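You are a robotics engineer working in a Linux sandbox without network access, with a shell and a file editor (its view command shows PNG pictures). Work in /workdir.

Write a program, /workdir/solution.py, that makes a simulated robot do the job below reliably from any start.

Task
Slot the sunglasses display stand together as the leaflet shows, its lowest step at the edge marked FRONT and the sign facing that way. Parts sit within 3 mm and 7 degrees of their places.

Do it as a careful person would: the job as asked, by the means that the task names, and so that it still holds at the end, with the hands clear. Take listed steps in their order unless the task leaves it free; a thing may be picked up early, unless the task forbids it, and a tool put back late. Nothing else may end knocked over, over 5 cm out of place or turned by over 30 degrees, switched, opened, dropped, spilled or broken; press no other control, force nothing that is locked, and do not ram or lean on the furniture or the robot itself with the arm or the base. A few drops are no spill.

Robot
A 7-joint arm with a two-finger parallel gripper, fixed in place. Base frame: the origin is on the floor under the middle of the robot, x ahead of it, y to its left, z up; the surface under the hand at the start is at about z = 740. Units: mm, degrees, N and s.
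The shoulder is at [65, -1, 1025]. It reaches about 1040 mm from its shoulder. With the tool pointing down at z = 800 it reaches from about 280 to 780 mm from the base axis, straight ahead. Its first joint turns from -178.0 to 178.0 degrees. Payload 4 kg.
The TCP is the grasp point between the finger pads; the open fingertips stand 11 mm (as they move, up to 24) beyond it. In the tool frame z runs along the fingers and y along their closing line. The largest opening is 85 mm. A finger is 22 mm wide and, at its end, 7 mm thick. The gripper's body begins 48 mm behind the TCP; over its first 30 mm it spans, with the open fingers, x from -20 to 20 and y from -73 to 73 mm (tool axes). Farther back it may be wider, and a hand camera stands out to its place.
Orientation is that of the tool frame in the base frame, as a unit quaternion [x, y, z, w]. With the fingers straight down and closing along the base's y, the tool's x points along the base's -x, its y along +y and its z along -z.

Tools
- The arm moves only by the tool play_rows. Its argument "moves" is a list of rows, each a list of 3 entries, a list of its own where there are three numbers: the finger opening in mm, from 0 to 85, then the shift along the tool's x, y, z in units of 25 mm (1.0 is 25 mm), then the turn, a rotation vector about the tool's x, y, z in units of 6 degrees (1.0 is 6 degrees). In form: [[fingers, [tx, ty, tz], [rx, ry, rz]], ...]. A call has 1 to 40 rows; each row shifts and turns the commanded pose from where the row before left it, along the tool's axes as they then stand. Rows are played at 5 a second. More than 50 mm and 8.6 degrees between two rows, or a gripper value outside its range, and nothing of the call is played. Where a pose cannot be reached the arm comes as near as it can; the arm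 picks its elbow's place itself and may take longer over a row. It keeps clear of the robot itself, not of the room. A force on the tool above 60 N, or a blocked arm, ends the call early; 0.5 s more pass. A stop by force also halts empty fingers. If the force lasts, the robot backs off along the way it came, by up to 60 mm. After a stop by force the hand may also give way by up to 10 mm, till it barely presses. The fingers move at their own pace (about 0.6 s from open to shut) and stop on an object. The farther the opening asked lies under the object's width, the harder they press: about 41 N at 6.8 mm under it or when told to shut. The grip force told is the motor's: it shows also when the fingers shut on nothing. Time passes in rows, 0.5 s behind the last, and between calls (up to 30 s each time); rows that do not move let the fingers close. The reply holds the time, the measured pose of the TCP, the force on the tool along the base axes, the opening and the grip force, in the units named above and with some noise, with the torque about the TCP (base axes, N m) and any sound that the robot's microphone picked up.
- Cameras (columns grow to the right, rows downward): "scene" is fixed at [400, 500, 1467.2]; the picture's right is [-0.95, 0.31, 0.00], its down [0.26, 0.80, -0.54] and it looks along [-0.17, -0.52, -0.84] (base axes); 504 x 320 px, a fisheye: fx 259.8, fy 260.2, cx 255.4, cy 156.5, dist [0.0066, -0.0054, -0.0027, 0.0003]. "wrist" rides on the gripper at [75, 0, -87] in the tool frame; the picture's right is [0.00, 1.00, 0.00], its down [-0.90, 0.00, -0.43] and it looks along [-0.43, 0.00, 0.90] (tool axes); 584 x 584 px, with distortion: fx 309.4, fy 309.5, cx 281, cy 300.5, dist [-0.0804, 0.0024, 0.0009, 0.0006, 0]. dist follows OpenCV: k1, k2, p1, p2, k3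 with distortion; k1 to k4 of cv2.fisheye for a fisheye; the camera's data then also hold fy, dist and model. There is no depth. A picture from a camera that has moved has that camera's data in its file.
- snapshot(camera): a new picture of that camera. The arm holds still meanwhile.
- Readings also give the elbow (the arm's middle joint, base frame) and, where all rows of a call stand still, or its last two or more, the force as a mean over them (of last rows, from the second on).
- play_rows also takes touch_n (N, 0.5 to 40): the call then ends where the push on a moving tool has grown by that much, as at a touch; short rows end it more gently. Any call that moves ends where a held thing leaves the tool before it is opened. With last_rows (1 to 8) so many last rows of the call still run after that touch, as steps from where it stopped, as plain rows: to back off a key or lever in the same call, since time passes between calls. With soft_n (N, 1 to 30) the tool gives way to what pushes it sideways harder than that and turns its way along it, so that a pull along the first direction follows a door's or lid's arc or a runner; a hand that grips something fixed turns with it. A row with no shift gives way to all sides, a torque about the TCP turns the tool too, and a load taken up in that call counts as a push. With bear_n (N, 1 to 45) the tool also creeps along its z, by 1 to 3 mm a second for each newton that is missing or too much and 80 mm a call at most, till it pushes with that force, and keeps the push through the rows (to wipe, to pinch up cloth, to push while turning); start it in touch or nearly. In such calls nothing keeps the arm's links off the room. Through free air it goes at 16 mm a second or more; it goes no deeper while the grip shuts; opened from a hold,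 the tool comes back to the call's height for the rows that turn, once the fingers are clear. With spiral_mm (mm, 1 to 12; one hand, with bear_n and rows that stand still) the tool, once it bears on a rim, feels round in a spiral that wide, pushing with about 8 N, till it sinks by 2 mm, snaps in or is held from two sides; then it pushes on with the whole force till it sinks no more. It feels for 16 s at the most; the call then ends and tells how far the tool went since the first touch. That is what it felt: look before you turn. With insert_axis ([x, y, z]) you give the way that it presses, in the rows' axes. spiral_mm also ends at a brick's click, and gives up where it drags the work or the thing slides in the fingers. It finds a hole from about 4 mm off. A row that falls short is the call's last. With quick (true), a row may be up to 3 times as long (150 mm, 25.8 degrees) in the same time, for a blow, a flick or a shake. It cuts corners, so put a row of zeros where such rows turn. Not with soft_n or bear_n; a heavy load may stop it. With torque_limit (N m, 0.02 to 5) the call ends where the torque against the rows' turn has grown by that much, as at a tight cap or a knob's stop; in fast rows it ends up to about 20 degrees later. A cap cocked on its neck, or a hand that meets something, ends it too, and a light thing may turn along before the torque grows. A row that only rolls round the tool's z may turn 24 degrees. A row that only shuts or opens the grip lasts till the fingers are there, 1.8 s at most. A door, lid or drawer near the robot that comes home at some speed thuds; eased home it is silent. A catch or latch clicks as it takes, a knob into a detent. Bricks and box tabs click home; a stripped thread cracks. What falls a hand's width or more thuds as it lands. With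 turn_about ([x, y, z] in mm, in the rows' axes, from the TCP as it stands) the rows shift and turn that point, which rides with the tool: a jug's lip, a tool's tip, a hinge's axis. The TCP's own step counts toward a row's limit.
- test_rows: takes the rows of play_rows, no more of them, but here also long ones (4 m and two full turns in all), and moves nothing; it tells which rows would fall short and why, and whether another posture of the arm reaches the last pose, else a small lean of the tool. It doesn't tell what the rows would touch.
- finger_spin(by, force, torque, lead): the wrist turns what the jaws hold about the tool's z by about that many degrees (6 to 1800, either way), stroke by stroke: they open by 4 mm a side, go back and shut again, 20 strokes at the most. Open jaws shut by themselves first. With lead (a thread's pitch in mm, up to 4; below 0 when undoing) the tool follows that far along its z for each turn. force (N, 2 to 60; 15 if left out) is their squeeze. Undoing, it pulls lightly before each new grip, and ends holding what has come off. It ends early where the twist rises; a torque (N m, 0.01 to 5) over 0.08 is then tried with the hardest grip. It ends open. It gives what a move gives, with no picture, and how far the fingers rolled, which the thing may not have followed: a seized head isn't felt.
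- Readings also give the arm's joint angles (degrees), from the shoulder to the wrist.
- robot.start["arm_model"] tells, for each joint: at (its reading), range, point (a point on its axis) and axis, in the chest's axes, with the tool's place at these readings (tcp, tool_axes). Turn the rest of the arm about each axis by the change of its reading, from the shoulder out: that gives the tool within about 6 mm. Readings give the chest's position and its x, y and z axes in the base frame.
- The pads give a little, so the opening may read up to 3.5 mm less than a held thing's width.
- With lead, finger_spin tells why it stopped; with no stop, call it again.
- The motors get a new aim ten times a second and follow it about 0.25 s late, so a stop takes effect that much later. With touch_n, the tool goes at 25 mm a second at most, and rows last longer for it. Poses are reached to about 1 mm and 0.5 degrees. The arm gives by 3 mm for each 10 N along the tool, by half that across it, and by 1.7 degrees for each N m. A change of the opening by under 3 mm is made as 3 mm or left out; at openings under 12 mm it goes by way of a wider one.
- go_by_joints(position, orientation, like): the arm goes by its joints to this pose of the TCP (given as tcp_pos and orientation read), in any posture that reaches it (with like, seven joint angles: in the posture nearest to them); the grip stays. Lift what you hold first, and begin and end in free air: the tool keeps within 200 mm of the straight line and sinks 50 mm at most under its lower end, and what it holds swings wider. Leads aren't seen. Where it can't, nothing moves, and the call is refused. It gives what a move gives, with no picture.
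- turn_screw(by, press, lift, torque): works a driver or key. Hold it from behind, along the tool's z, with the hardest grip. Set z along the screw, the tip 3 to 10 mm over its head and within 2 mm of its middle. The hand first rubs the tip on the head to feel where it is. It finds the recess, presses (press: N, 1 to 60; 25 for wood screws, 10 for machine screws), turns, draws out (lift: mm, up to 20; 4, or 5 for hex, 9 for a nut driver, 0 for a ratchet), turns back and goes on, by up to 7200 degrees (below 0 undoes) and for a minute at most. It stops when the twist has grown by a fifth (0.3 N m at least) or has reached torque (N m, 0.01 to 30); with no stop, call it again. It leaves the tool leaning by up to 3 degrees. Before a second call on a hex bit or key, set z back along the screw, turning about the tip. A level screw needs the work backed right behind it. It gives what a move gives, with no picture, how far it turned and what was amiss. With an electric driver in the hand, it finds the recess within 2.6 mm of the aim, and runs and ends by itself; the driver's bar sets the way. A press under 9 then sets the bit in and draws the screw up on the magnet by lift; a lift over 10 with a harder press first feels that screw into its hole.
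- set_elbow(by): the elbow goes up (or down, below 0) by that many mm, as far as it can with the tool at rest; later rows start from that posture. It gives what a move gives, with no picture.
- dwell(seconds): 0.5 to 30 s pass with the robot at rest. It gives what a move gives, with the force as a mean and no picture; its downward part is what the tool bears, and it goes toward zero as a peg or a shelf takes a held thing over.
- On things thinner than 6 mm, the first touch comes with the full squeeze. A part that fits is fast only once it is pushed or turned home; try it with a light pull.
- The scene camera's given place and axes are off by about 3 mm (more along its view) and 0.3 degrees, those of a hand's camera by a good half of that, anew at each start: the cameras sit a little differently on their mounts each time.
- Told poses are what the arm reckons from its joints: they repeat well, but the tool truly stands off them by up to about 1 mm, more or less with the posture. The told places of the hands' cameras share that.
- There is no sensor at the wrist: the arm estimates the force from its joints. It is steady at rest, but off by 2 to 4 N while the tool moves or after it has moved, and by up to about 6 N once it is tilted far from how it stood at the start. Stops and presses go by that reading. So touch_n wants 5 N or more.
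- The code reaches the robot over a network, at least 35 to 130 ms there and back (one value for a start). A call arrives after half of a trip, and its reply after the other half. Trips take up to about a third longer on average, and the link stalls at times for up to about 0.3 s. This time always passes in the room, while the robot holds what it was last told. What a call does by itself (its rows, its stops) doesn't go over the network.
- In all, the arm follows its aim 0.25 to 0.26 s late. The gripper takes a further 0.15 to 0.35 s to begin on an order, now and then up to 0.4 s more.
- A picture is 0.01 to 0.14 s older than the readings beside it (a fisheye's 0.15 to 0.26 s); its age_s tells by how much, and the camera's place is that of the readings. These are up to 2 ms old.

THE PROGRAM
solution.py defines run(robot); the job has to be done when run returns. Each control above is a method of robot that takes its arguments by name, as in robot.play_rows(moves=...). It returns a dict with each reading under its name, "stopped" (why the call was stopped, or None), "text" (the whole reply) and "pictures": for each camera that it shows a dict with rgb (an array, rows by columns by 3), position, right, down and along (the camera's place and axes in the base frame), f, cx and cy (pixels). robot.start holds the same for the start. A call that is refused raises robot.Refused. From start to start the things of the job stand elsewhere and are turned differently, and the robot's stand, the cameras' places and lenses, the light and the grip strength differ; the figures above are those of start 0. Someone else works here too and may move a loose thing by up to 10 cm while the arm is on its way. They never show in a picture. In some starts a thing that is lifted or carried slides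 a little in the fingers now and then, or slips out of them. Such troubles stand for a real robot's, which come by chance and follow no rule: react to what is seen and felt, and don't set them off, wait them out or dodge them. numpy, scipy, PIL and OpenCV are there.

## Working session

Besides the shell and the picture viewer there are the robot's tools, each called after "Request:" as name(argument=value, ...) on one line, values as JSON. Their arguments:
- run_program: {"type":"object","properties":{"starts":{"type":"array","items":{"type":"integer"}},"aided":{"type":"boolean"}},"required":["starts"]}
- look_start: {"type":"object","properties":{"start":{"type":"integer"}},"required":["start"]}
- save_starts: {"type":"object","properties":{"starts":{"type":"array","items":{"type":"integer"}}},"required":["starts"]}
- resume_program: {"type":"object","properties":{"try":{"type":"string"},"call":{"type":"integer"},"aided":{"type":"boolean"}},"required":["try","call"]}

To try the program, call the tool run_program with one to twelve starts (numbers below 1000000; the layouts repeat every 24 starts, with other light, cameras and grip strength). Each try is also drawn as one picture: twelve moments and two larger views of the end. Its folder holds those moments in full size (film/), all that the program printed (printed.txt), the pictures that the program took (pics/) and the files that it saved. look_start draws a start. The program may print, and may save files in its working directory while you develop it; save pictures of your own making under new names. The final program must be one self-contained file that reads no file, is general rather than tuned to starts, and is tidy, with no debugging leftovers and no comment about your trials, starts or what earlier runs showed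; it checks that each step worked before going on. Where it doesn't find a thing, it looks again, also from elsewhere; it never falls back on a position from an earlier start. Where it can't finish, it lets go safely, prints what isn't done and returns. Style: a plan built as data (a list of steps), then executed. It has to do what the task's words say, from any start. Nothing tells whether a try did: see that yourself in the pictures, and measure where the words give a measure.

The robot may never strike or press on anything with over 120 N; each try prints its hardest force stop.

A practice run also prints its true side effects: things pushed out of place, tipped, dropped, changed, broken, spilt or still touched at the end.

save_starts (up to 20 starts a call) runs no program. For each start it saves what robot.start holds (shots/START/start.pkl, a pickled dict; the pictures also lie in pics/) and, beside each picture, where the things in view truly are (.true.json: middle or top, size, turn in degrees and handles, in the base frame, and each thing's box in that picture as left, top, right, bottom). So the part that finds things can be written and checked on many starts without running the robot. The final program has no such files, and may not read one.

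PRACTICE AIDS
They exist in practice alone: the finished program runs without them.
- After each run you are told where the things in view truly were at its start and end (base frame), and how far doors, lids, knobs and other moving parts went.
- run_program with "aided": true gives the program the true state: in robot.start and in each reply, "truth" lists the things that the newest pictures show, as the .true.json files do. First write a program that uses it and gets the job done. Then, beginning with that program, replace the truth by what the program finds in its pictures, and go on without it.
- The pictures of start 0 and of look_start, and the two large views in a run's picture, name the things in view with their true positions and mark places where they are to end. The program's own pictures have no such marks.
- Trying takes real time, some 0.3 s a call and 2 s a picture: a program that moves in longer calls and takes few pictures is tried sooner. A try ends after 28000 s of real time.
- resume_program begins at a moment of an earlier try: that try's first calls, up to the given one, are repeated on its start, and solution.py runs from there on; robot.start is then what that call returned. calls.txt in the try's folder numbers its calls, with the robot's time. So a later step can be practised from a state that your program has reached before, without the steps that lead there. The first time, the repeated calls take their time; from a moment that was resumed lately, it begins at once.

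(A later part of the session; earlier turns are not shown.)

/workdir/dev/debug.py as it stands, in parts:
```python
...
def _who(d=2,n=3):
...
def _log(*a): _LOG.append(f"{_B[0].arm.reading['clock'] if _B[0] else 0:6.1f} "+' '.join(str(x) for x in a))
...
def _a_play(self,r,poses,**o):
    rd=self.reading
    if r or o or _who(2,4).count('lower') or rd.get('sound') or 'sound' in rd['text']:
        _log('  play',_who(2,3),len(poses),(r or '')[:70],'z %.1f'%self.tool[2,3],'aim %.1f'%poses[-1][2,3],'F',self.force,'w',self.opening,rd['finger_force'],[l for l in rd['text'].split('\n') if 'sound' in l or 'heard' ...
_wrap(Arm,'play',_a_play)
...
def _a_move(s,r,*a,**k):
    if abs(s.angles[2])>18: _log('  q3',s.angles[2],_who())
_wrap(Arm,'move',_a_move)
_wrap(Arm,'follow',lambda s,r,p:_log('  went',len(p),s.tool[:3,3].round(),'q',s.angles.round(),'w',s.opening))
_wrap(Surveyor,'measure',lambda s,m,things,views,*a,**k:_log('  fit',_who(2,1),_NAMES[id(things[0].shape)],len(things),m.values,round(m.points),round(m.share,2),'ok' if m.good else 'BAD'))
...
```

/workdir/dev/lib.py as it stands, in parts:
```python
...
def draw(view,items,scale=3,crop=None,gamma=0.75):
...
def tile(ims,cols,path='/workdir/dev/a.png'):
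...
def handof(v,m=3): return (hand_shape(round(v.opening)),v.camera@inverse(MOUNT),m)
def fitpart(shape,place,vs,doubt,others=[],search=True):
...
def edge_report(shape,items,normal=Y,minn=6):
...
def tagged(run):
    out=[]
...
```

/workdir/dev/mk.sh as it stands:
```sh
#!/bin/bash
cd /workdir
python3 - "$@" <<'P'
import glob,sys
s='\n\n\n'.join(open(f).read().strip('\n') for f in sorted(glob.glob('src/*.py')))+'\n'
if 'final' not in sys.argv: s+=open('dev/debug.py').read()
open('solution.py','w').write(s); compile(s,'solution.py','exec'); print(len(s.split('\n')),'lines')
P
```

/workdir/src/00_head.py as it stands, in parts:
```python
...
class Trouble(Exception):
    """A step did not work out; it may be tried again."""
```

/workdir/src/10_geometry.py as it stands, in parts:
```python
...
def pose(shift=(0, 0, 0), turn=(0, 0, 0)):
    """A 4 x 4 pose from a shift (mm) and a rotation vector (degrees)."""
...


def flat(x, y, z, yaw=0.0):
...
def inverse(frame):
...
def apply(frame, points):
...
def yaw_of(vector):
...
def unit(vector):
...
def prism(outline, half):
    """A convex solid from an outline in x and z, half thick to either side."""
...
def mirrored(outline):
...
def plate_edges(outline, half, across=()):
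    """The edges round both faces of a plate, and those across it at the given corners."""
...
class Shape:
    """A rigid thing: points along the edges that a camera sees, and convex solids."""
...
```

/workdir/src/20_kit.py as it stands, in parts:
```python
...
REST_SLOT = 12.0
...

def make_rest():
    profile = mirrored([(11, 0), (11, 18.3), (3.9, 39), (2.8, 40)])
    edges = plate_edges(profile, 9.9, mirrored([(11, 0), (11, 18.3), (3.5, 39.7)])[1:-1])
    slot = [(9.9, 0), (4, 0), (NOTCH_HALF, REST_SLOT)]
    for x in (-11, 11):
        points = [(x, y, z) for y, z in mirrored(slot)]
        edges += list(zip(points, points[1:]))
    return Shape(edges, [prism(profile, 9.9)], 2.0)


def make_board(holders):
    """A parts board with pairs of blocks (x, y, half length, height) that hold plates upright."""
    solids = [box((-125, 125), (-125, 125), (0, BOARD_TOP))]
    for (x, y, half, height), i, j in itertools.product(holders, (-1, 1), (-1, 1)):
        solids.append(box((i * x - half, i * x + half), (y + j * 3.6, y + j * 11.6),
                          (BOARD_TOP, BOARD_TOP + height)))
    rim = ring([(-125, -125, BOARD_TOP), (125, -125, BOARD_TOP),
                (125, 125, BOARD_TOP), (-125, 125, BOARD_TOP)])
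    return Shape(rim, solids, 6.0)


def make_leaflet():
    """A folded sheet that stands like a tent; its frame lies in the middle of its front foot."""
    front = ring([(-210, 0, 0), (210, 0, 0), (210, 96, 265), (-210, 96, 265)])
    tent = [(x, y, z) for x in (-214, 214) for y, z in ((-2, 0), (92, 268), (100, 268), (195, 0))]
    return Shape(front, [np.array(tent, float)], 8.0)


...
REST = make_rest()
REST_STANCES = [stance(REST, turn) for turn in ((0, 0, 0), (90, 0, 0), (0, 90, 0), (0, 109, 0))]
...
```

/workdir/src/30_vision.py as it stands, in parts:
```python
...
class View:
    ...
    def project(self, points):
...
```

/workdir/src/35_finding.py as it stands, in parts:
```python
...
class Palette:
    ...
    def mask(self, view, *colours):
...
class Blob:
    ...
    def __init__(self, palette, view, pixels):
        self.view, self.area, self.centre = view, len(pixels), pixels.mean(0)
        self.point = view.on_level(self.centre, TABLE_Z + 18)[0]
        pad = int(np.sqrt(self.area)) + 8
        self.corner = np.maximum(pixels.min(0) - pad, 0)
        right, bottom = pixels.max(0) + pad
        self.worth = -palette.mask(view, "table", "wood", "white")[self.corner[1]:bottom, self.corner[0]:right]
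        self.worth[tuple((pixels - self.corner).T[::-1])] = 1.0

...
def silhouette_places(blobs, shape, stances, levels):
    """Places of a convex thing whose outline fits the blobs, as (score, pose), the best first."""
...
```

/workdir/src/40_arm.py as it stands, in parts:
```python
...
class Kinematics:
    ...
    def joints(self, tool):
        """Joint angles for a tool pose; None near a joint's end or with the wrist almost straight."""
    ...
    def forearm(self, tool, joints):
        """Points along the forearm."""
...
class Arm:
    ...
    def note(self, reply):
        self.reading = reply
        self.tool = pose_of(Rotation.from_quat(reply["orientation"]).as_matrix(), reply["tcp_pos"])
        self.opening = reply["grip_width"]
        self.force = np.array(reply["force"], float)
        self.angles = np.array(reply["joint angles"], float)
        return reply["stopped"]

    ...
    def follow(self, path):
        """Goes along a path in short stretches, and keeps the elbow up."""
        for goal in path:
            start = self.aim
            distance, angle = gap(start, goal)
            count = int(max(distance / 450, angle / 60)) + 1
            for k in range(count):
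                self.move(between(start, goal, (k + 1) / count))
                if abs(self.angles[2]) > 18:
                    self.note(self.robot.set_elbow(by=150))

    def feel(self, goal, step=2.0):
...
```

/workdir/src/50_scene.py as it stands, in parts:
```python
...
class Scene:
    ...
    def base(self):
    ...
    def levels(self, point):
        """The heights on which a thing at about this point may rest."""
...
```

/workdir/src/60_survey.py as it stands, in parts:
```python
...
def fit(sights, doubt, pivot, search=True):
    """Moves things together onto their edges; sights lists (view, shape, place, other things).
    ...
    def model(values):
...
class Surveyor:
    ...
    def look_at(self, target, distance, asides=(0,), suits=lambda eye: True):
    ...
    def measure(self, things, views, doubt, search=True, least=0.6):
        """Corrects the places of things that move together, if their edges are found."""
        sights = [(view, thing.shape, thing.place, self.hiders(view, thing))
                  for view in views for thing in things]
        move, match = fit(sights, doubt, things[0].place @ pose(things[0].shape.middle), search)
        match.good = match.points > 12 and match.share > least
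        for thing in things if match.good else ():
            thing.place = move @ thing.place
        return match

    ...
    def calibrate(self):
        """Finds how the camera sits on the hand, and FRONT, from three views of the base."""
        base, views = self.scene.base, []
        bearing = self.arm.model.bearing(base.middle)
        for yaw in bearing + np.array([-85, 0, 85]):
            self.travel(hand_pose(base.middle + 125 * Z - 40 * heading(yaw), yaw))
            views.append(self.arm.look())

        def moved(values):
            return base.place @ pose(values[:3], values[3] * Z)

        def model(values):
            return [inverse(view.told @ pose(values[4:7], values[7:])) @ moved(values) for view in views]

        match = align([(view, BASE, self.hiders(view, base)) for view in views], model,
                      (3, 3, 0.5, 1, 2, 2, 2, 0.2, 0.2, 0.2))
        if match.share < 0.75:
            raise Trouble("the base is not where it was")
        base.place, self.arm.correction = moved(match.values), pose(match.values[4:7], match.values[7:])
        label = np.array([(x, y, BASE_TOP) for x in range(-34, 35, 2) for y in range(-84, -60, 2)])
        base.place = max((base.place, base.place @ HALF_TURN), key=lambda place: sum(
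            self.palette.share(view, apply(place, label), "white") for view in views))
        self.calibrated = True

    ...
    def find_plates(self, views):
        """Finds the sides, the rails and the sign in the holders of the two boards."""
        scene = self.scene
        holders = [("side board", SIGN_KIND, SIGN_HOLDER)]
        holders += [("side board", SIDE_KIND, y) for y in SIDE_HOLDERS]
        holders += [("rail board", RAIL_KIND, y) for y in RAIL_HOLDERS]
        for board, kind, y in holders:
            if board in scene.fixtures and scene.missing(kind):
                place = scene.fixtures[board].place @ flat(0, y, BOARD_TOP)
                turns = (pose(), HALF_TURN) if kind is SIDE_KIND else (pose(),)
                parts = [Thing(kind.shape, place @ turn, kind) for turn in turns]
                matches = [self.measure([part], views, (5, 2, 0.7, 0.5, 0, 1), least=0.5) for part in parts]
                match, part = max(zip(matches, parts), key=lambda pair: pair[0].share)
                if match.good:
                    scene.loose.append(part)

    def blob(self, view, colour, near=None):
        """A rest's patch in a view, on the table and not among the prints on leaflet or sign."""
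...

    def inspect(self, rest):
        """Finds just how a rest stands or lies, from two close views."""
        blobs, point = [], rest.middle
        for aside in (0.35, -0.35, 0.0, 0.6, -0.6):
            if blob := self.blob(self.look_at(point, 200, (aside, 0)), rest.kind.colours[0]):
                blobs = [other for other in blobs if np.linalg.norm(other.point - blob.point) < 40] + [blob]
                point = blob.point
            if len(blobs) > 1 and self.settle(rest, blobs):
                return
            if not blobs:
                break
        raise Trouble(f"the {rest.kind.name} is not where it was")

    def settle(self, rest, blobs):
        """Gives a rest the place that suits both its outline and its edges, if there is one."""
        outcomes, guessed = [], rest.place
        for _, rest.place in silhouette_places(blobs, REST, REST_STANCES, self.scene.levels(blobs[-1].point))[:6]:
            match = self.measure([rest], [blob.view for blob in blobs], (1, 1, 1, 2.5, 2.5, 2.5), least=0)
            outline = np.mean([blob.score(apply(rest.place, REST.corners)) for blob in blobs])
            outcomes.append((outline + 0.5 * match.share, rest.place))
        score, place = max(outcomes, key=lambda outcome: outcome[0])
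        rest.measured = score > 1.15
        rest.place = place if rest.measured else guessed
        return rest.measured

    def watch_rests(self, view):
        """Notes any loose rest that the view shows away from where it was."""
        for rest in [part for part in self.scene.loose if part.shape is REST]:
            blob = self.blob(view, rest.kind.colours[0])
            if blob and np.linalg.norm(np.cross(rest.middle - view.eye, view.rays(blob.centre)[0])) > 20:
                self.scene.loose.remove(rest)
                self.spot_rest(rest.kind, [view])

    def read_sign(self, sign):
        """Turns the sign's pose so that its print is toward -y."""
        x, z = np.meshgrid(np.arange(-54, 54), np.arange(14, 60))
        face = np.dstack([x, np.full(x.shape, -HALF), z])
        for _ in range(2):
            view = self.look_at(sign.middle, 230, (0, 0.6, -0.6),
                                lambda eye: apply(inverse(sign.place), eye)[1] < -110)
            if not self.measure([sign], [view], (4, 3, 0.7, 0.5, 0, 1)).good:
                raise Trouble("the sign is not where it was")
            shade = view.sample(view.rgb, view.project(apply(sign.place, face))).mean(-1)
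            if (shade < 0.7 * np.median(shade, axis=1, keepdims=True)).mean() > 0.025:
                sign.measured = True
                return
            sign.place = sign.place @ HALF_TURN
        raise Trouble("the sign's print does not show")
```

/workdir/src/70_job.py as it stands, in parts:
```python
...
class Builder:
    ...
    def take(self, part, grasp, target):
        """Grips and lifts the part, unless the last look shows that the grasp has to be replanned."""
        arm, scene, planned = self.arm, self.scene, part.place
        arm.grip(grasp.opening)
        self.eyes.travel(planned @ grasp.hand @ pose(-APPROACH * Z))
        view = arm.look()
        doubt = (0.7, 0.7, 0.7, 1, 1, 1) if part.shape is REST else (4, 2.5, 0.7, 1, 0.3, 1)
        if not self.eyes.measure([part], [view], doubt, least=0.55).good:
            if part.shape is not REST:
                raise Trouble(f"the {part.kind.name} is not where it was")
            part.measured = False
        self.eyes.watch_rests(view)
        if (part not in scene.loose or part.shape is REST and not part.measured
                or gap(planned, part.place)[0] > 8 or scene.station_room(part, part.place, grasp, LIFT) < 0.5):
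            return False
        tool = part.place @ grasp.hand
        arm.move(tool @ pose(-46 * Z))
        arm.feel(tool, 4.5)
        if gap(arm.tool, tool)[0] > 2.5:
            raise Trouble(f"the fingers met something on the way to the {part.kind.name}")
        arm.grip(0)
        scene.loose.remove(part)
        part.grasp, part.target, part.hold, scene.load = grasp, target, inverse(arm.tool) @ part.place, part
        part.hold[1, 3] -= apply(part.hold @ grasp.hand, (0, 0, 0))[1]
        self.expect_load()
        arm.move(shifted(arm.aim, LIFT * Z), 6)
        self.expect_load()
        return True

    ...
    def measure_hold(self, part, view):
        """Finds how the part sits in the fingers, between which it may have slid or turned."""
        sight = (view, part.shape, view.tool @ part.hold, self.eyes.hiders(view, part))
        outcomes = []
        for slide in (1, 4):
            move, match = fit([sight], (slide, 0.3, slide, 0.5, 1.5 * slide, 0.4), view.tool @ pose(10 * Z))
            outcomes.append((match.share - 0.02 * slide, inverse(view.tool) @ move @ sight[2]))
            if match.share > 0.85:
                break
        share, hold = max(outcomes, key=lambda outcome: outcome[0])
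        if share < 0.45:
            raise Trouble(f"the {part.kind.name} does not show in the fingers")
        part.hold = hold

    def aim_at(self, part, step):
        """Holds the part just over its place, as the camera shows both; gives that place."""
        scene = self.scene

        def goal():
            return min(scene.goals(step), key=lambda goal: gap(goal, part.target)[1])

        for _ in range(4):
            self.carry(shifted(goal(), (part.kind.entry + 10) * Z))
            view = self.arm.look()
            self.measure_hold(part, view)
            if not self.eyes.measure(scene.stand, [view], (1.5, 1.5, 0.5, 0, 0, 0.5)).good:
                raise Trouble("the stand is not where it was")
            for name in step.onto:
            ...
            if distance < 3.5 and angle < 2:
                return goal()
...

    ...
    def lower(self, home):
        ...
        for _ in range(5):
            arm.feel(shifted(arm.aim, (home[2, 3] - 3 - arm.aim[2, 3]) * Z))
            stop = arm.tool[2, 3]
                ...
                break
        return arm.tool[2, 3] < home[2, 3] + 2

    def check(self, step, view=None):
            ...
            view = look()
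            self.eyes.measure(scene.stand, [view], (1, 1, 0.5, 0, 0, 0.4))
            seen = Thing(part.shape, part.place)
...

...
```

```bash
cd /workdir; grep "went\|q3" runs/012_start22/log.txt | cut -c1-110 | sed -n '8,24p;60,72p'; grep -c set_elbow runs/012_start22/calls.txt; sed -n '353,368p' runs/012_start22/log.txt | cut -c1-170;  grep -n "yellow\|TROUBLE" runs/012_start22/log.txt | cut -c1-150 | sed -n 2,5p
```

```text
  30.4   went 1 [488.  48. 874.] q [  7.  28.   1. 104.  -0.  48.   0.] w 29.6
  34.4   q3 -21.9 follow<travel<calibrate
  35.7   went 1 [530.  13. 874.] q [-4. 33. -8. 96.  6. 52. 85.] w 29.6
  41.2   q3 24.8 follow<travel<take
  42.0   went 1 [509. 379. 965.] q [ 65.  28.  25.  93.   5.  37. -36.] w 39.6
  43.0   q3 24.2 take<fetch<carry_out
  48.7   q3 22.4 take<fetch<carry_out
  50.4   q3 25.8 follow<travel<carry
  53.3   q3 -18.2 follow<travel<carry
  56.0   q3 -31.1 follow<travel<carry
  57.6   went 2 [594. 125. 928.] q [ -6.  39.  -7.  81. -26.  64. 103.] w 24.8
  72.7   q3 47.1 follow<travel<take
  74.5   went 2 [588. 395. 966.] q [ 56.  36.  21.  79.   0.  42. -29.] w 40.0
  75.6   q3 20.9 take<fetch<carry_out
  82.2   q3 19.9 take<fetch<carry_out
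  89.4   went 2 [596. -15. 928.] q [-16.  42.   2.  74. -29.  76. 118.] w 24.8
  90.6   went 1 [595. -15. 930.] q [-14.  40.   3.  75. -27.  75. 116.] w 24.8
 254.9   went 1 [374. -50. 844.] q [ 17.  18.  17. 136.  23.  20. -78.] w 18.0
 256.8   went 1 [ 285. -137.  858.] q [-31.  13.   1. 135.  -1.  32. -22.] w 18.0
 262.6   q3 23.7 follow<travel<take
 263.5   went 1 [ 435. -131.  861.] q [  -2.   27.   24.  112.  -15.   44. -116.] w 30.0
 264.3   q3 22.7 take<fetch<carry_out
 270.0   q3 22.4 take<fetch<carry_out
 282.4   q3 -25.5 follow<travel<carry
 283.5   went 2 [472.  55. 857.] q [ -4.  30. -16. 108.  12.  44.  71.] w 19.6
 285.4   went 1 [472.  57. 856.] q [ -1.  30. -15. 107.  14.  45.  68.] w 19.6
 306.4   q3 25.6 follow<travel<take
 307.2   went 2 [ 365. -136.  860.] q [ -4.  21.  26. 123. -14.  39. -81.] w 30.4
 308.1   q3 24.6 take<fetch<carry_out
 313.8   q3 23.5 take<fetch<carry_out
31
 340.9 take blue nose rest lean [-0.63 -0.13] > [0. 0.] w 20 30 tcp in part [-0. -0. 46.] to [560.  55. 857.]
 342.1   grip 30 -> 30.4 0.0
 346.1   q3 -24.0 follow<travel<take
 349.2   q3 -23.8 follow<travel<take
 350.4   went 1 [ 556. -183.  860.] q [-28.  41. -14.  85.  11.  55. 116.] w 30.4
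 350.4 look#48 take<fetch<carry_out
 350.4   fit take REST 1 [-0.05  0.62 -0.43  0.09 -0.74 -0.1 ] 89 0.93 ok
 354.0   play glide<feel<take 11  z 799.7 aim 799.7 F [ 1.1 -1.2 -3.1] w 30.4 0.0 []
 355.4   grip 0 -> 19.6 38.9
 357.1   took True
 358.6   play glide<move<follow 10 stopped in row 4: the held thing left the tool; the commanded pose is  z 878.9 aim 977.9 F [ 0.6 -1.2 -2.2] w 0.0 27.8 []
 358.6 TROUBLE move<follow<travel<carry a move was stopped in row 4: the held thing left the tool; the commanded pose is now the measured one
 359.7   grip 30 -> 30.0 0.0
 365.3   q3 -22.7 follow<travel<look_at
 366.8   went 1 [ 525.  288. 1073.] q [ 22.  30.  -2.  63. -14.  83.  78.] w 30.0
 366.8 look#49 look_at<survey<recover
212: 220.0   settle yellow nose rest False [ 363.  -138.7  772. ] up [0. 0. 1.]
221: 222.3   settle yellow nose rest False [ 363.  -138.7  772. ] up [0. 0. 1.]
230: 224.8   settle yellow nose rest False [ 363.  -138.7  772. ] up [0. 0. 1.]
239: 228.3   settle yellow nose rest False [ 363.  -138.7  772. ] up [0. 0. 1.]
```

```bash
cd /workdir; cat >> dev/lib.py <<'E'
def show(run,idx,cols=3,size=500,overlay=True,crop=None):
    vs=tagged(run); ims=[]
    for i in idx:
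        v=vs[i]; e=v.extra; items=[(globals()[n],p) for n,p,k,l in e['things'] if len(globals()[n].points)]
        if e['load']: items.append((globals()[e['load'][0]],v.tool@e['load'][1]))
        im=draw(v,items if overlay else [],2,crop); im=cv2.resize(im,(size,size*im.shape[0]//im.shape[1]),interpolation=cv2.INTER_AREA)
        cv2.putText(im,f'{i} {v.tag[:28]}',(5,15),0,.5,(0,0,255)); ims.append(im)
    tile(ims,cols)
E
cat > dev/s.py <<'E'
from lib import *
a=sys.argv[1:]; run=[r.split('/')[-1] for r in glob.glob('/workdir/runs/'+a[0]+'*')][0]
idx=[int(x) for x in a[1:] if x.isdigit()]
show(run,idx,min(3,len(idx)),460 if len(idx)>2 else 700,'raw' not in a)
E
grep -B8 "TROUBLE.*yellow" runs/012_start22/log.txt | cut -c1-120 | grep "look\|settle y"
```

```text
 228.3 look#31 look_at<inspect<study
 228.3   settle yellow nose rest False [ 363.  -138.7  772. ] up [0. 0. 1.]
```

```bash
cd /workdir; sed -n '202,212p' runs/012_start22/log.txt | cut -c1-130; python3 dev/s.py 012 27 28 29 30 31 41
```

```text
 217.5   went 1 [ 275. -176.  856.] q [-50.  20.   5. 128. -22.  42. 138.] w 18.0
 217.5 look#27 look_at<inspect<study
 220.0   went 1 [ 306. -207.  842.] q [-43.  19.  11. 136. -43.  25.  99.] w 18.0
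 220.0 look#28 look_at<inspect<study
 220.0   fit settle REST 1 [ 0.69 -1.03 -0.13  0.34 -0.39 -6.75] 225 0.82 ok
 220.0   fit settle REST 1 [-0.68  1.03 -0.12 -0.33  0.44 -6.71] 225 0.83 ok
 220.0   fit settle REST 1 [ 0.7  -0.09  4.77 -1.47  3.15 -8.1 ] 212 0.52 ok
 220.0   fit settle REST 1 [-0.8   0.02  4.55  1.34 -2.96 -7.84] 212 0.51 ok
 220.0   fit settle REST 1 [ 2.02 -0.52 -0.17 -1.1   0.57 -0.13] 244 0.26 ok
 220.0   fit settle REST 1 [-0.26 -0.02 -0.28 -3.45  4.28 -5.54] 196 0.32 ok
 220.0   settle yellow nose rest False [ 363.  -138.7  772. ] up [0. 0. 1.]
```

View /workdir/dev/a.png

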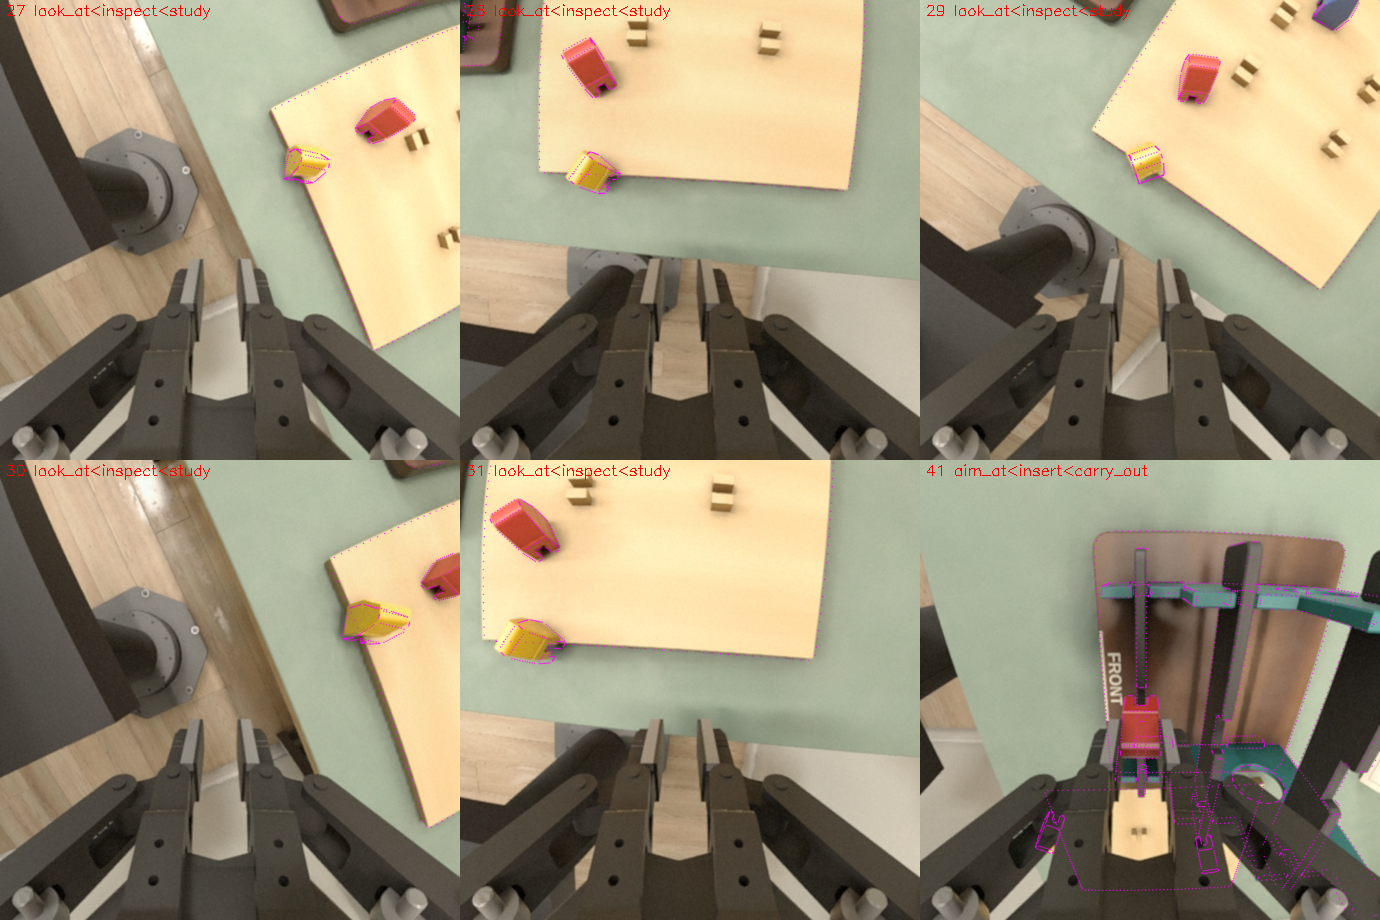

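```bash
cd /workdir; cat > dev/t.py <<'E'
from lib import *
vs=tagged('012_start22')
P=[p for n,p,k,l in vs[31].extra['things'] if k.startswith('red')][0]
P=flat(*P[:2,3],752,yaw_of(P[:,0]))
use=[vs[i] for i in (25,26,27,28,29,31)]
P,m=fitpart(REST,P,use,[1,1,0,0,0,3]); print(m.values,m.share)
P2,m=fitpart(REST,P,use,[1,1,1,1,1,3]); print(m.values,m.share)
ims=[]
for v in use[:1]+use[2:]:
    c=v.project(apply(P,REST.middle)); crop=(*np.maximum(c-48,0),*(np.maximum(c-48,0)+96))
    ims.append(cv2.resize(draw(v,[(REST,P)],5,crop),(440,440)))
v=vs[41]; H=v.tool@v.extra['load'][1]; c=v.project(apply(H,REST.middle))
ims.append(cv2.resize(draw(v,[(REST,H,[handof(v)])],5,(*(c-55),*(c+55))),(440,440)))
tile(ims,3)
edge_report(REST,[(v,P,[]) for v in use],Y,3); edge_report(REST,[(v,P,[]) for v in use],X,3)
E
python3 dev/t.py
```

```text
[ 1.06 -0.28  0.    0.    0.    0.15] 0.8055739562987667
[ 0.22 -0.01 -0.38  0.05 -0.46 -0.04] 0.8052006628714092
x=-11.0: -10.16 (68,0.8); x=11.0: 10.19 (18,0.1); z=40.0: 39.57 (16,1.0)
y=-9.9: -9.60 (52,0.6); y=-3.9: -3.21 (6,0.4); y=-3.8: -3.11 (8,0.5); y=-3.7: -3.40 (6,0.3); y=3.7: 3.37 (7,0.4); y=3.8: 3.36 (8,0.5); y=3.9: 3.76 (6,0.8); y=9.9: 9.59 (52,0.6); z=0.0: 0.63 (22,1.0); z=12.0: 11.63 (16,0.9); z=18.3: 18.76 (35,1.1); z=39.7: 39.54 (72,0.5)
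```

View /workdir/dev/a.png

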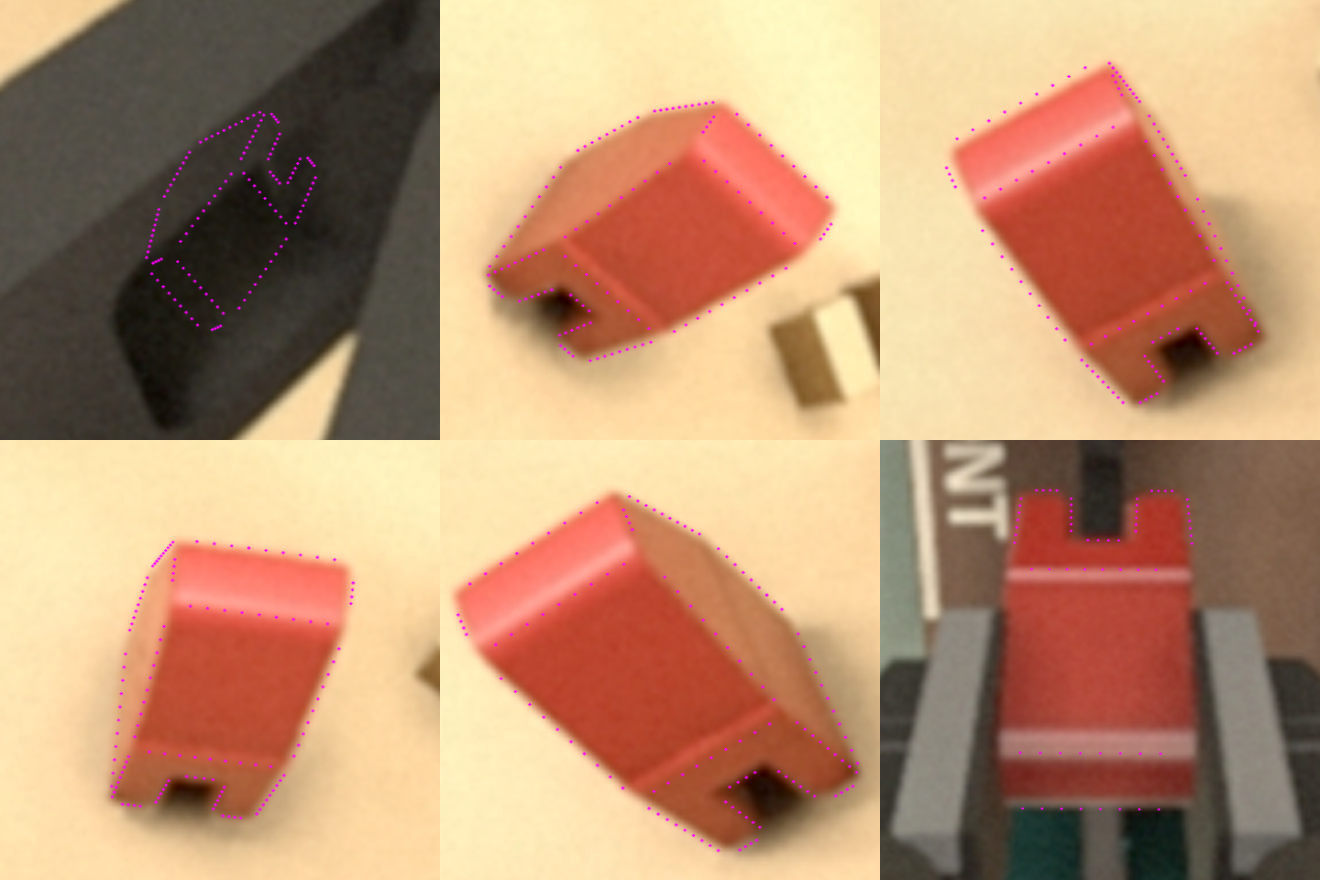

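```bash
cd /workdir; python3 - <<'E'
def sub(p,*pairs):
    s=open(p).read()
    for a,b in pairs:
        assert a in s,(p,a)
        s=s.replace(a,b)
    open(p,'w').write(s)
s=open('src/20_kit.py').read()
i=s.index("def make_rest"); j=s.index("def make_board")
s=s[:i]+'''def make_rest():
    """A slotted block under a wedge that overhangs it a little; its two gables are flat."""
    half = [(10.2, 0), (10.2, 17.5), (10.9, 19.2), (4, 38.7), (2.8, 39.8)]
    edges = plate_edges(mirrored(half), 9.75, mirrored([(10.8, 18.6), (3.5, 39.5)]))
    slot = mirrored([(9.75, 0), (3.9, 0), (3.4, 2), (3.4, REST_SLOT)])
    for x in (-10.2, 10.2):
        points = [(x, y, z) for y, z in slot]
        edges += list(zip(points, points[1:]))
    return Shape(edges, [prism(mirrored(half[:2] + [(10.2, 20)]), 9.75),
                         prism(mirrored([(10.3, 17.7)] + half[2:]), 9.75)], 2.0)


'''+s[j:]
open('src/20_kit.py','w').write(s)
sub('src/20_kit.py',('''    tent = [(x, y, z) for x in (-214, 214) for y, z in ((-2, 0), (92, 268), (100, 268), (195, 0))]
''','''    tent = [(x, y, z) for x in (-210, 210) for y, z in ((0, 0), (96, 265), (193, 0))]
'''))
sub('src/35_finding.py',('''        self.worth = -palette.mask(view, "table", "wood", "white")[self.corner[1]:bottom, self.corner[0]:right]
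''','''        ground = palette.mask(view, "table") + 0.5 * palette.mask(view, "wood")
        self.worth = -ground[self.corner[1]:bottom, self.corner[0]:right]
'''))
sub('src/40_arm.py',('''                if abs(self.angles[2]) > 18:
                    self.note(self.robot.set_elbow(by=150))
''','''                joints = self.model.joints(self.tool)
                if joints is not None and self.elbow[2] < self.model.forearm(self.tool, joints)[0, 2] - 25:
                    self.note(self.robot.set_elbow(by=150))
'''),('''        self.force = np.array(reply["force"], float)
        self.angles = np.array(reply["joint angles"], float)
''','''        self.elbow = reply["elbow"]
'''))
sub('dev/debug.py',("self.force","rd['force']"),("    if abs(s.angles[2])>18: _log('  q3',s.angles[2],_who())","    if abs(s.reading['joint angles'][2])>45: _log('  q3',s.reading['joint angles'][2],s.elbow,_who())"),("s.angles.round()","np.round(s.reading['joint angles'])"))
s=open('src/60_survey.py').read()
i=s.index("    def inspect("); j=s.index("    def watch_rests")
s=s[:i]+'''    def inspect(self, rest):
        """Finds just how a rest stands or lies, from close views in different directions."""
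        blobs, eyes, point = [], [], rest.middle

        def fresh(eye):
            return all(unit(eye - point) @ unit(other - point) < 0.88 for other in eyes)

        for _ in range(4):
            view = self.look_at(point, 190, (0.3, -0.3, 0, 0.6, -0.6), fresh)
            eyes.append(view.eye)
            if blob := self.blob(view, rest.kind.colours[0]):
                if np.linalg.norm(blob.point - point) > 35:
                    blobs, eyes = [], eyes[-1:]
                blobs, point = blobs + [blob], blob.point
            if len(blobs) > 1 and self.settle(rest, blobs):
                return
        raise Trouble(f"the {rest.kind.name} is not where it was")

    def settle(self, rest, blobs):
        """Gives a rest the place that suits its outline and its edges; it may lean on something."""
        views, guess, outcomes = [blob.view for blob in blobs], rest.place, []
        places = silhouette_places(blobs, REST, REST_STANCES, self.scene.levels(blobs[-1].point))
        for (_, place), loose in itertools.product(places[:6], (False, True)):
            rest.place = place
            doubt = (1.5, 1.5, 2, 5, 5, 4) if loose else (1.2, 1.2, 0.2, 0.2, 0.2, 4)
            share = self.measure([rest], views, doubt, least=0).share
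            outline = np.mean([blob.score(apply(rest.place, REST.corners)) for blob in blobs])
            outcomes.append((share + 0.5 * outline - 0.08 * loose, rest.place))
        score, place = max(outcomes, key=lambda outcome: outcome[0])
        rest.measured = score > 0.93
        rest.place = place if rest.measured else guess
        return rest.measured

'''+s[j:]
open('src/60_survey.py','w').write(s)
sub('src/60_survey.py',('''        """Corrects the places of things that move together, if their edges are found."""
''','''        """Corrects the places of things that move together, if their edges are found.

        The doubt is along and about level axes, with x along the first thing's length.
        """
'''),('''        move, match = fit(sights, doubt, things[0].place @ pose(things[0].shape.middle), search)
''','''        pivot = flat(*things[0].middle, yaw_of(things[0].place[:, 0]))
        move, match = fit(sights, doubt, pivot, search)
'''),("(5, 2, 0.7, 0.5, 0, 1), least=0.5","(5, 2, 0, 0.3, 0, 1), least=0.5"),("(4, 3, 0.7, 0.5, 0, 1)","(4, 3, 0, 0.3, 0, 1)"),
("        base.place, self.arm.correction = moved(match.values), pose(match.values[4:7], match.values[7:])","        base.place, self.arm.correction = moved(match.values), pose(match.values[4:7], match.values[7:])"),
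("(3, 3, 0.5, 1, 2, 2, 2, 0.2, 0.2, 0.2)","(3, 3, 0.2, 1, 2, 2, 2, 0.2, 0.2, 0.2)"))
sub('src/70_job.py',("doubt = (0.7, 0.7, 0.7, 1, 1, 1) if part.shape is REST else (4, 2.5, 0.7, 1, 0.3, 1)","doubt = (0.7, 0.7, 0.1, 0.2, 0.2, 1) if part.shape is REST else (4, 2.5, 0.1, 0.5, 0.1, 1)"),
('''        for slide in (1, 4):
            move, match = fit([sight], (slide, 0.3, slide, 0.5, 1.5 * slide, 0.4), view.tool @ pose(10 * Z))
            outcomes.append((match.share - 0.02 * slide, inverse(view.tool) @ move @ sight[2]))
            if match.share > 0.85:
                break
''','''        for slide, turn in ((0.15, 0.6), (1.2, 2), (5, 6)):
            move, match = fit([sight], (slide, 0.25, slide, 0.5, turn, 0.4), view.tool @ pose(10 * Z))
            outcomes.append((match.share - 0.035 * len(outcomes), inverse(view.tool) @ move @ sight[2]))
            if match.share > 0.9:
                break
'''),("(1.5, 1.5, 0.5, 0, 0, 0.5)","(1.5, 1.5, 0, 0, 0, 0.5)"),("(1, 1, 0.5, 0, 0, 0.4)","(1, 1, 0, 0, 0, 0.4)"),("home[2, 3] + 2\n","home[2, 3] + 3.5\n"),
("(home[2, 3] - 3 - arm.aim[2, 3])","(home[2, 3] - 6 - arm.aim[2, 3])"))
E
cat > dev/sum.py <<'E'
import sys,glob,re,pickle
for d in sorted(glob.glob('/workdir/runs/'+sys.argv[1]+'*')):
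    try: L=open(d+'/log.txt').read().split('\n')
    except Exception: print(d,'no log'); continue
    done=sum('DONE' in l for l in L)
    low=[l.split()[-1] for l in L if ' lower ' in l and 'above' in l]
    print(d.split('/')[-1],'done',done,'t',L[-2].split()[0],'looks',sum('look#' in l for l in L),'takes',sum(' took ' in l for l in L),'lower',' '.join(low))
    for l in L:
        if 'TROUBLE' in l or 'FAILED' in l: print('    ',re.sub(r'\s+',' ',l)[:150])
E
dev/mk.sh
```

```text
1724 lines
```

Request:
run_program(starts=[0,5,7,8,12,14])

```text
start 0: the program ran to its end; ended at 394 s after 254 calls; force stops 0; side effects: none; picture: runs/013_start0/film.png
truly, at the start (base frame, mm): stepped side middle [103.0, 675.0, 838.0], turned -116.0 degrees; stepped side middle [138.0, 747.0, 838.0], turned -116.0 degrees; cross rail middle [519.0, 239.0, 767.0], turned -51.0 degrees; red nose rest middle [447.0, 171.0, 772.0], turned 33.0 degrees; cross rail middle [564.0, 275.0, 767.0], turned -51.0 degrees; yellow nose rest middle [722.0, 335.0, 750.0], turned 13.0 degrees; cross rail middle [609.0, 312.0, 767.0], turned -51.0 degrees; blue nose rest middle [501.0, 130.0, 772.0], turned -53.0 degrees; header sign middle [66.0, 598.0, 785.0], turned -26.0 degrees; display base middle [335.0, 484.0, 749.0], turned -45.0 degrees; left display stand parts board middle [101.0, 670.0, 757.0], turned -26.0 degrees
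truly, at the end (base frame, mm): stepped side middle [286.0, 533.0, 832.0], turned -45.0 degrees; stepped side middle [385.0, 435.0, 832.0], turned -45.0 degrees; cross rail middle [296.0, 444.0, 786.0], turned -45.0 degrees; red nose rest middle [296.0, 444.0, 801.0], turned 136.0 degrees; cross rail middle [326.0, 475.0, 824.0], turned -45.0 degrees; yellow nose rest middle [327.0, 475.0, 839.0], turned 135.0 degrees; cross rail middle [357.0, 506.0, 862.0], turned -45.0 degrees; blue nose rest middle [357.0, 505.0, 877.0], turned 135.0 degrees; header sign middle [381.0, 530.0, 922.0], turned -45.0 degrees; display base middle [335.0, 484.0, 749.0], turned -45.0 degrees; right display stand parts board middle [534.0, 251.0, 751.0], turned -51.0 degrees; display stand leaflet middle [509.0, 735.0, 873.0], turned -54.0 degrees
The stand is built.

start 5: the program ran to its end; ended at 170 s after 90 calls; force stops 0; side effects: none; picture: runs/013_start5/film.png
truly, at the start (base frame, mm): stepped side middle [245.0, 598.0, 838.0], turned -116.0 degrees; stepped side middle [280.0, 670.0, 838.0], turned -116.0 degrees; cross rail middle [639.0, 180.0, 767.0], turned -45.0 degrees; red nose rest middle [611.0, -40.0, 750.0], turned 143.0 degrees; cross rail middle [680.0, 221.0, 767.0], turned -45.0 degrees; yellow nose rest middle [678.0, 387.0, 750.0], turned 153.0 degrees; cross rail middle [721.0, 262.0, 767.0], turned -45.0 degrees; blue nose rest middle [573.0, 281.0, 772.0], turned 68.0 degrees; header sign middle [207.0, 521.0, 785.0], turned -26.0 degrees; display base middle [477.0, 413.0, 749.0], turned -45.0 degrees; right display stand parts board middle [653.0, 194.0, 751.0], turned -45.0 degrees; display stand leaflet middle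 [727.0, 583.0, 873.0], turned -33.0 degrees
truly, at the end (base frame, mm): stepped side middle [430.0, 459.0, 832.0], turned -45.0 degrees; stepped side middle [306.0, 600.0, 778.0], turned -26.0 degrees; cross rail middle [639.0, 180.0, 767.0], turned -45.0 degrees; red nose rest middle [611.0, -40.0, 750.0], turned 143.0 degrees; cross rail middle [680.0, 221.0, 767.0], turned -45.0 degrees; yellow nose rest middle [678.0, 387.0, 750.0], turned 153.0 degrees; cross rail middle [721.0, 262.0, 767.0], turned -45.0 degrees; blue nose rest middle [573.0, 281.0, 772.0], turned 68.0 degrees; header sign middle [207.0, 521.0, 785.0], turned -26.0 degrees; display base middle [477.0, 413.0, 749.0], turned -45.0 degrees; right display stand parts board middle [653.0, 194.0, 751.0], turned -45.0 degrees; left display stand parts board middle [242.0, 593.0, 757.0], turned -26.0 degrees
right side: the stand is not where it was
right side: a move was stopped in row 11: the held thing left the tool; the commanded pose is now the measured one
right side: no side is in sight
right side: no side is in sight
right side: no side is in sight
right side: no side is in sight
Not done: right side, lowest rail, middle rail, top rail, red nose rest, yellow nose rest, blue nose rest, sign

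start 7: the program ran to its end; ended at 293 s after 187 calls; force stops 0; side effects: none; picture: runs/013_start7/film.png
truly, at the start (base frame, mm): stepped side middle [204.0, 564.0, 838.0], turned -145.0 degrees; stepped side middle [270.0, 609.0, 838.0], turned -145.0 degrees; cross rail middle [583.0, 109.0, 767.0], turned -50.0 degrees; red nose rest middle [454.0, 195.0, 750.0], turned -119.0 degrees; cross rail middle [627.0, 147.0, 767.0], turned -50.0 degrees; yellow nose rest middle [529.0, -32.0, 750.0], turned -88.0 degrees; cross rail middle [671.0, 184.0, 767.0], turned -50.0 degrees; blue nose rest middle [432.0, 42.0, 750.0], turned 174.0 degrees; header sign middle [134.0, 516.0, 785.0], turned -55.0 degrees; display base middle [406.0, 342.0, 749.0], turned -45.0 degrees; right display stand parts board middle [598.0, 122.0, 751.0], turned -50.0 degrees; display stand leaflet middle [539.0, 624.0, 873.0], turned -42.0 degrees; left display stand parts board middle [200.0, 561.0, 757.0], turned -55.0 degrees
truly, at the end (base frame, mm): stepped side middle [357.0, 392.0, 832.0], turned -45.0 degrees; stepped side middle [456.0, 293.0, 832.0], turned -45.0 degrees; cross rail middle [367.0, 303.0, 786.0], turned -45.0 degrees; red nose rest middle [454.0, 195.0, 750.0], turned -119.0 degrees; cross rail middle [380.0, 351.0, 816.0], turned -44.0 degrees; yellow nose rest middle [529.0, -32.0, 750.0], turned -88.0 degrees; cross rail middle [589.0, 146.0, 755.0], turned -45.0 degrees; blue nose rest middle [432.0, 42.0, 750.0], turned 174.0 degrees; header sign middle [134.0, 516.0, 785.0], turned -55.0 degrees; display base middle [406.0, 342.0, 749.0], turned -45.0 degrees
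middle rail: a move was stopped in row 5: the held thing left the tool; the commanded pose is now the measured one
top rail: a move was stopped in row 7: the held thing left the tool; the commanded pose is now the measured one
top rail: no rail is in sight
top rail: no rail is in sight
top rail: no rail is in sight
top rail: no rail is in sight
top rail: no rail is in sight
Not done: top rail, red nose rest, yellow nose rest, blue nose rest, sign

start 8: the program ran to its end; ended at 382 s after 215 calls; force stops 0; side effects: none; picture: runs/013_start8/film.png
truly, at the start (base frame, mm): stepped side middle [242.0, 609.0, 838.0], turned -151.0 degrees; stepped side middle [312.0, 648.0, 838.0], turned -151.0 degrees; cross rail middle [686.0, 160.0, 767.0], turned -51.0 degrees; red nose rest middle [594.0, 5.0, 750.0], turned 33.0 degrees; cross rail middle [732.0, 197.0, 767.0], turned -51.0 degrees; yellow nose rest middle [579.0, 215.0, 772.0], turned 170.0 degrees; cross rail middle [777.0, 233.0, 767.0], turned -51.0 degrees; blue nose rest middle [649.0, 97.0, 772.0], turned 52.0 degrees; header sign middle [168.0, 568.0, 785.0], turned -61.0 degrees; display base middle [477.0, 413.0, 749.0], turned -45.0 degrees; right display stand parts board middle [702.0, 173.0, 751.0], turned -51.0 degrees
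truly, at the end (base frame, mm): stepped side middle [427.0, 462.0, 832.0], turned -45.0 degrees; stepped side middle [527.0, 363.0, 832.0], turned -45.0 degrees; cross rail middle [437.0, 373.0, 786.0], turned -45.0 degrees; red nose rest middle [594.0, 5.0, 750.0], turned 33.0 degrees; cross rail middle [468.0, 404.0, 824.0], turned -45.0 degrees; yellow nose rest middle [579.0, 215.0, 772.0], turned 170.0 degrees; cross rail middle [499.0, 435.0, 862.0], turned -45.0 degrees; blue nose rest middle [649.0, 97.0, 772.0], turned 52.0 degrees; header sign middle [168.0, 568.0, 785.0], turned -61.0 degrees; display base middle [477.0, 413.0, 749.0], turned -45.0 degrees
red nose rest: there is no way to take the red nose rest
red nose rest: there is no way to take the red nose rest
red nose rest: there is no way to take the red nose rest
red nose rest: there is no way to take the red nose rest
red nose rest: there is no way to take the red nose rest
red nose rest: there is no way to take the red nose rest
Not done: red nose rest, yellow nose rest, blue nose rest, sign

start 12: the program ran to its end; ended at 1990 s after 1331 calls; force stops 0; side effects: none; picture: runs/013_start12/film.png
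truly, at the start (base frame, mm): stepped side middle [65.0, 721.0, 838.0], turned -113.0 degrees; stepped side middle [96.0, 794.0, 838.0], turned -113.0 degrees; cross rail middle [493.0, 229.0, 767.0], turned -53.0 degrees; red nose rest middle [659.0, 394.0, 750.0], turned -100.0 degrees; cross rail middle [539.0, 264.0, 767.0], turned -53.0 degrees; yellow nose rest middle [676.0, 329.0, 750.0], turned -151.0 degrees; cross rail middle [586.0, 298.0, 767.0], turned -53.0 degrees; blue nose rest middle [451.0, 416.0, 751.0], turned 141.0 degrees; header sign middle [31.0, 643.0, 785.0], turned -23.0 degrees; display base middle [335.0, 484.0, 749.0], turned -45.0 degrees; left display stand parts board middle [63.0, 716.0, 757.0], turned -23.0 degrees
truly, at the end (base frame, mm): stepped side middle [286.0, 533.0, 832.0], turned -45.0 degrees; stepped side middle [385.0, 434.0, 832.0], turned -45.0 degrees; cross rail middle [357.0, 506.0, 862.0], turned -45.0 degrees; red nose rest middle [295.0, 445.0, 801.0], turned -44.0 degrees; cross rail middle [295.0, 444.0, 786.0], turned -45.0 degrees; yellow nose rest middle [326.0, 475.0, 839.0], turned -45.0 degrees; cross rail middle [326.0, 475.0, 824.0], turned -45.0 degrees; blue nose rest middle [112.0, 447.0, 750.0], turned 0.0 degrees; header sign middle [32.0, 643.0, 785.0], turned -23.0 degrees; display base middle [335.0, 484.0, 749.0], turned -45.0 degrees; left display stand parts board middle [63.0, 716.0, 757.0], turned -23.0 degrees; display stand leaflet middle [566.0, 663.0, 873.0], turned -42.0 degrees
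top rail: no rail is in sight
blue nose rest: the blue nose rest could not be got into the right grasp
blue nose rest: the blue nose rest could not be got into the right grasp
blue nose rest: the blue nose rest could not be got into the right grasp
blue nose rest: the blue nose rest could not be got into the right grasp
blue nose rest: the blue nose rest could not be got into the right grasp
blue nose rest: the blue nose rest could not be got into the right grasp
Not done: blue nose rest, sign

start 14: the program ran to its end; ended at 352 s after 206 calls; force stops 0; side effects: display rest yellow is still touched; picture: runs/013_start14/film.png
truly, at the start (base frame, mm): stepped side middle [150.0, 693.0, 838.0], turned -119.0 degrees; stepped side middle [189.0, 763.0, 838.0], turned -119.0 degrees; cross rail middle [615.0, 209.0, 767.0], turned -45.0 degrees; red nose rest middle [576.0, 183.0, 772.0], turned -95.0 degrees; cross rail middle [656.0, 250.0, 767.0], turned -45.0 degrees; yellow nose rest middle [717.0, 377.0, 751.0], turned -155.0 degrees; cross rail middle [697.0, 291.0, 767.0], turned -45.0 degrees; blue nose rest middle [573.0, 15.0, 750.0], turned 11.0 degrees; header sign middle [109.0, 619.0, 785.0], turned -29.0 degrees; left display stand parts board middle [148.0, 689.0, 757.0], turned -29.0 degrees; display base middle [441.0, 448.0, 749.0], turned -45.0 degrees
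truly, at the end (base frame, mm): stepped side middle [392.0, 498.0, 832.0], turned -45.0 degrees; stepped side middle [491.0, 399.0, 832.0], turned -45.0 degrees; cross rail middle [402.0, 409.0, 786.0], turned -45.0 degrees; red nose rest middle [402.0, 408.0, 801.0], turned 136.0 degrees; cross rail middle [432.0, 439.0, 824.0], turned -45.0 degrees; yellow nose rest middle [379.0, 380.0, 1046.0], turned -130.0 degrees; cross rail middle [464.0, 471.0, 862.0], turned -45.0 degrees; blue nose rest middle [573.0, 15.0, 750.0], turned 11.0 degrees; header sign middle [109.0, 619.0, 785.0], turned -29.0 degrees; display base middle [441.0, 448.0, 749.0], turned -45.0 degrees; right display stand parts board middle [628.0, 223.0, 751.0], turned -45.0 degrees
yellow nose rest: the hand did not get to its place
yellow nose rest: there is no clear way for the hand
yellow nose rest: there is no clear way for the hand
yellow nose rest: there is no clear way for the hand
yellow nose rest: there is no clear way for the hand
yellow nose rest: there is no clear way for the hand
Not done: yellow nose rest, blue nose rest, sign
```

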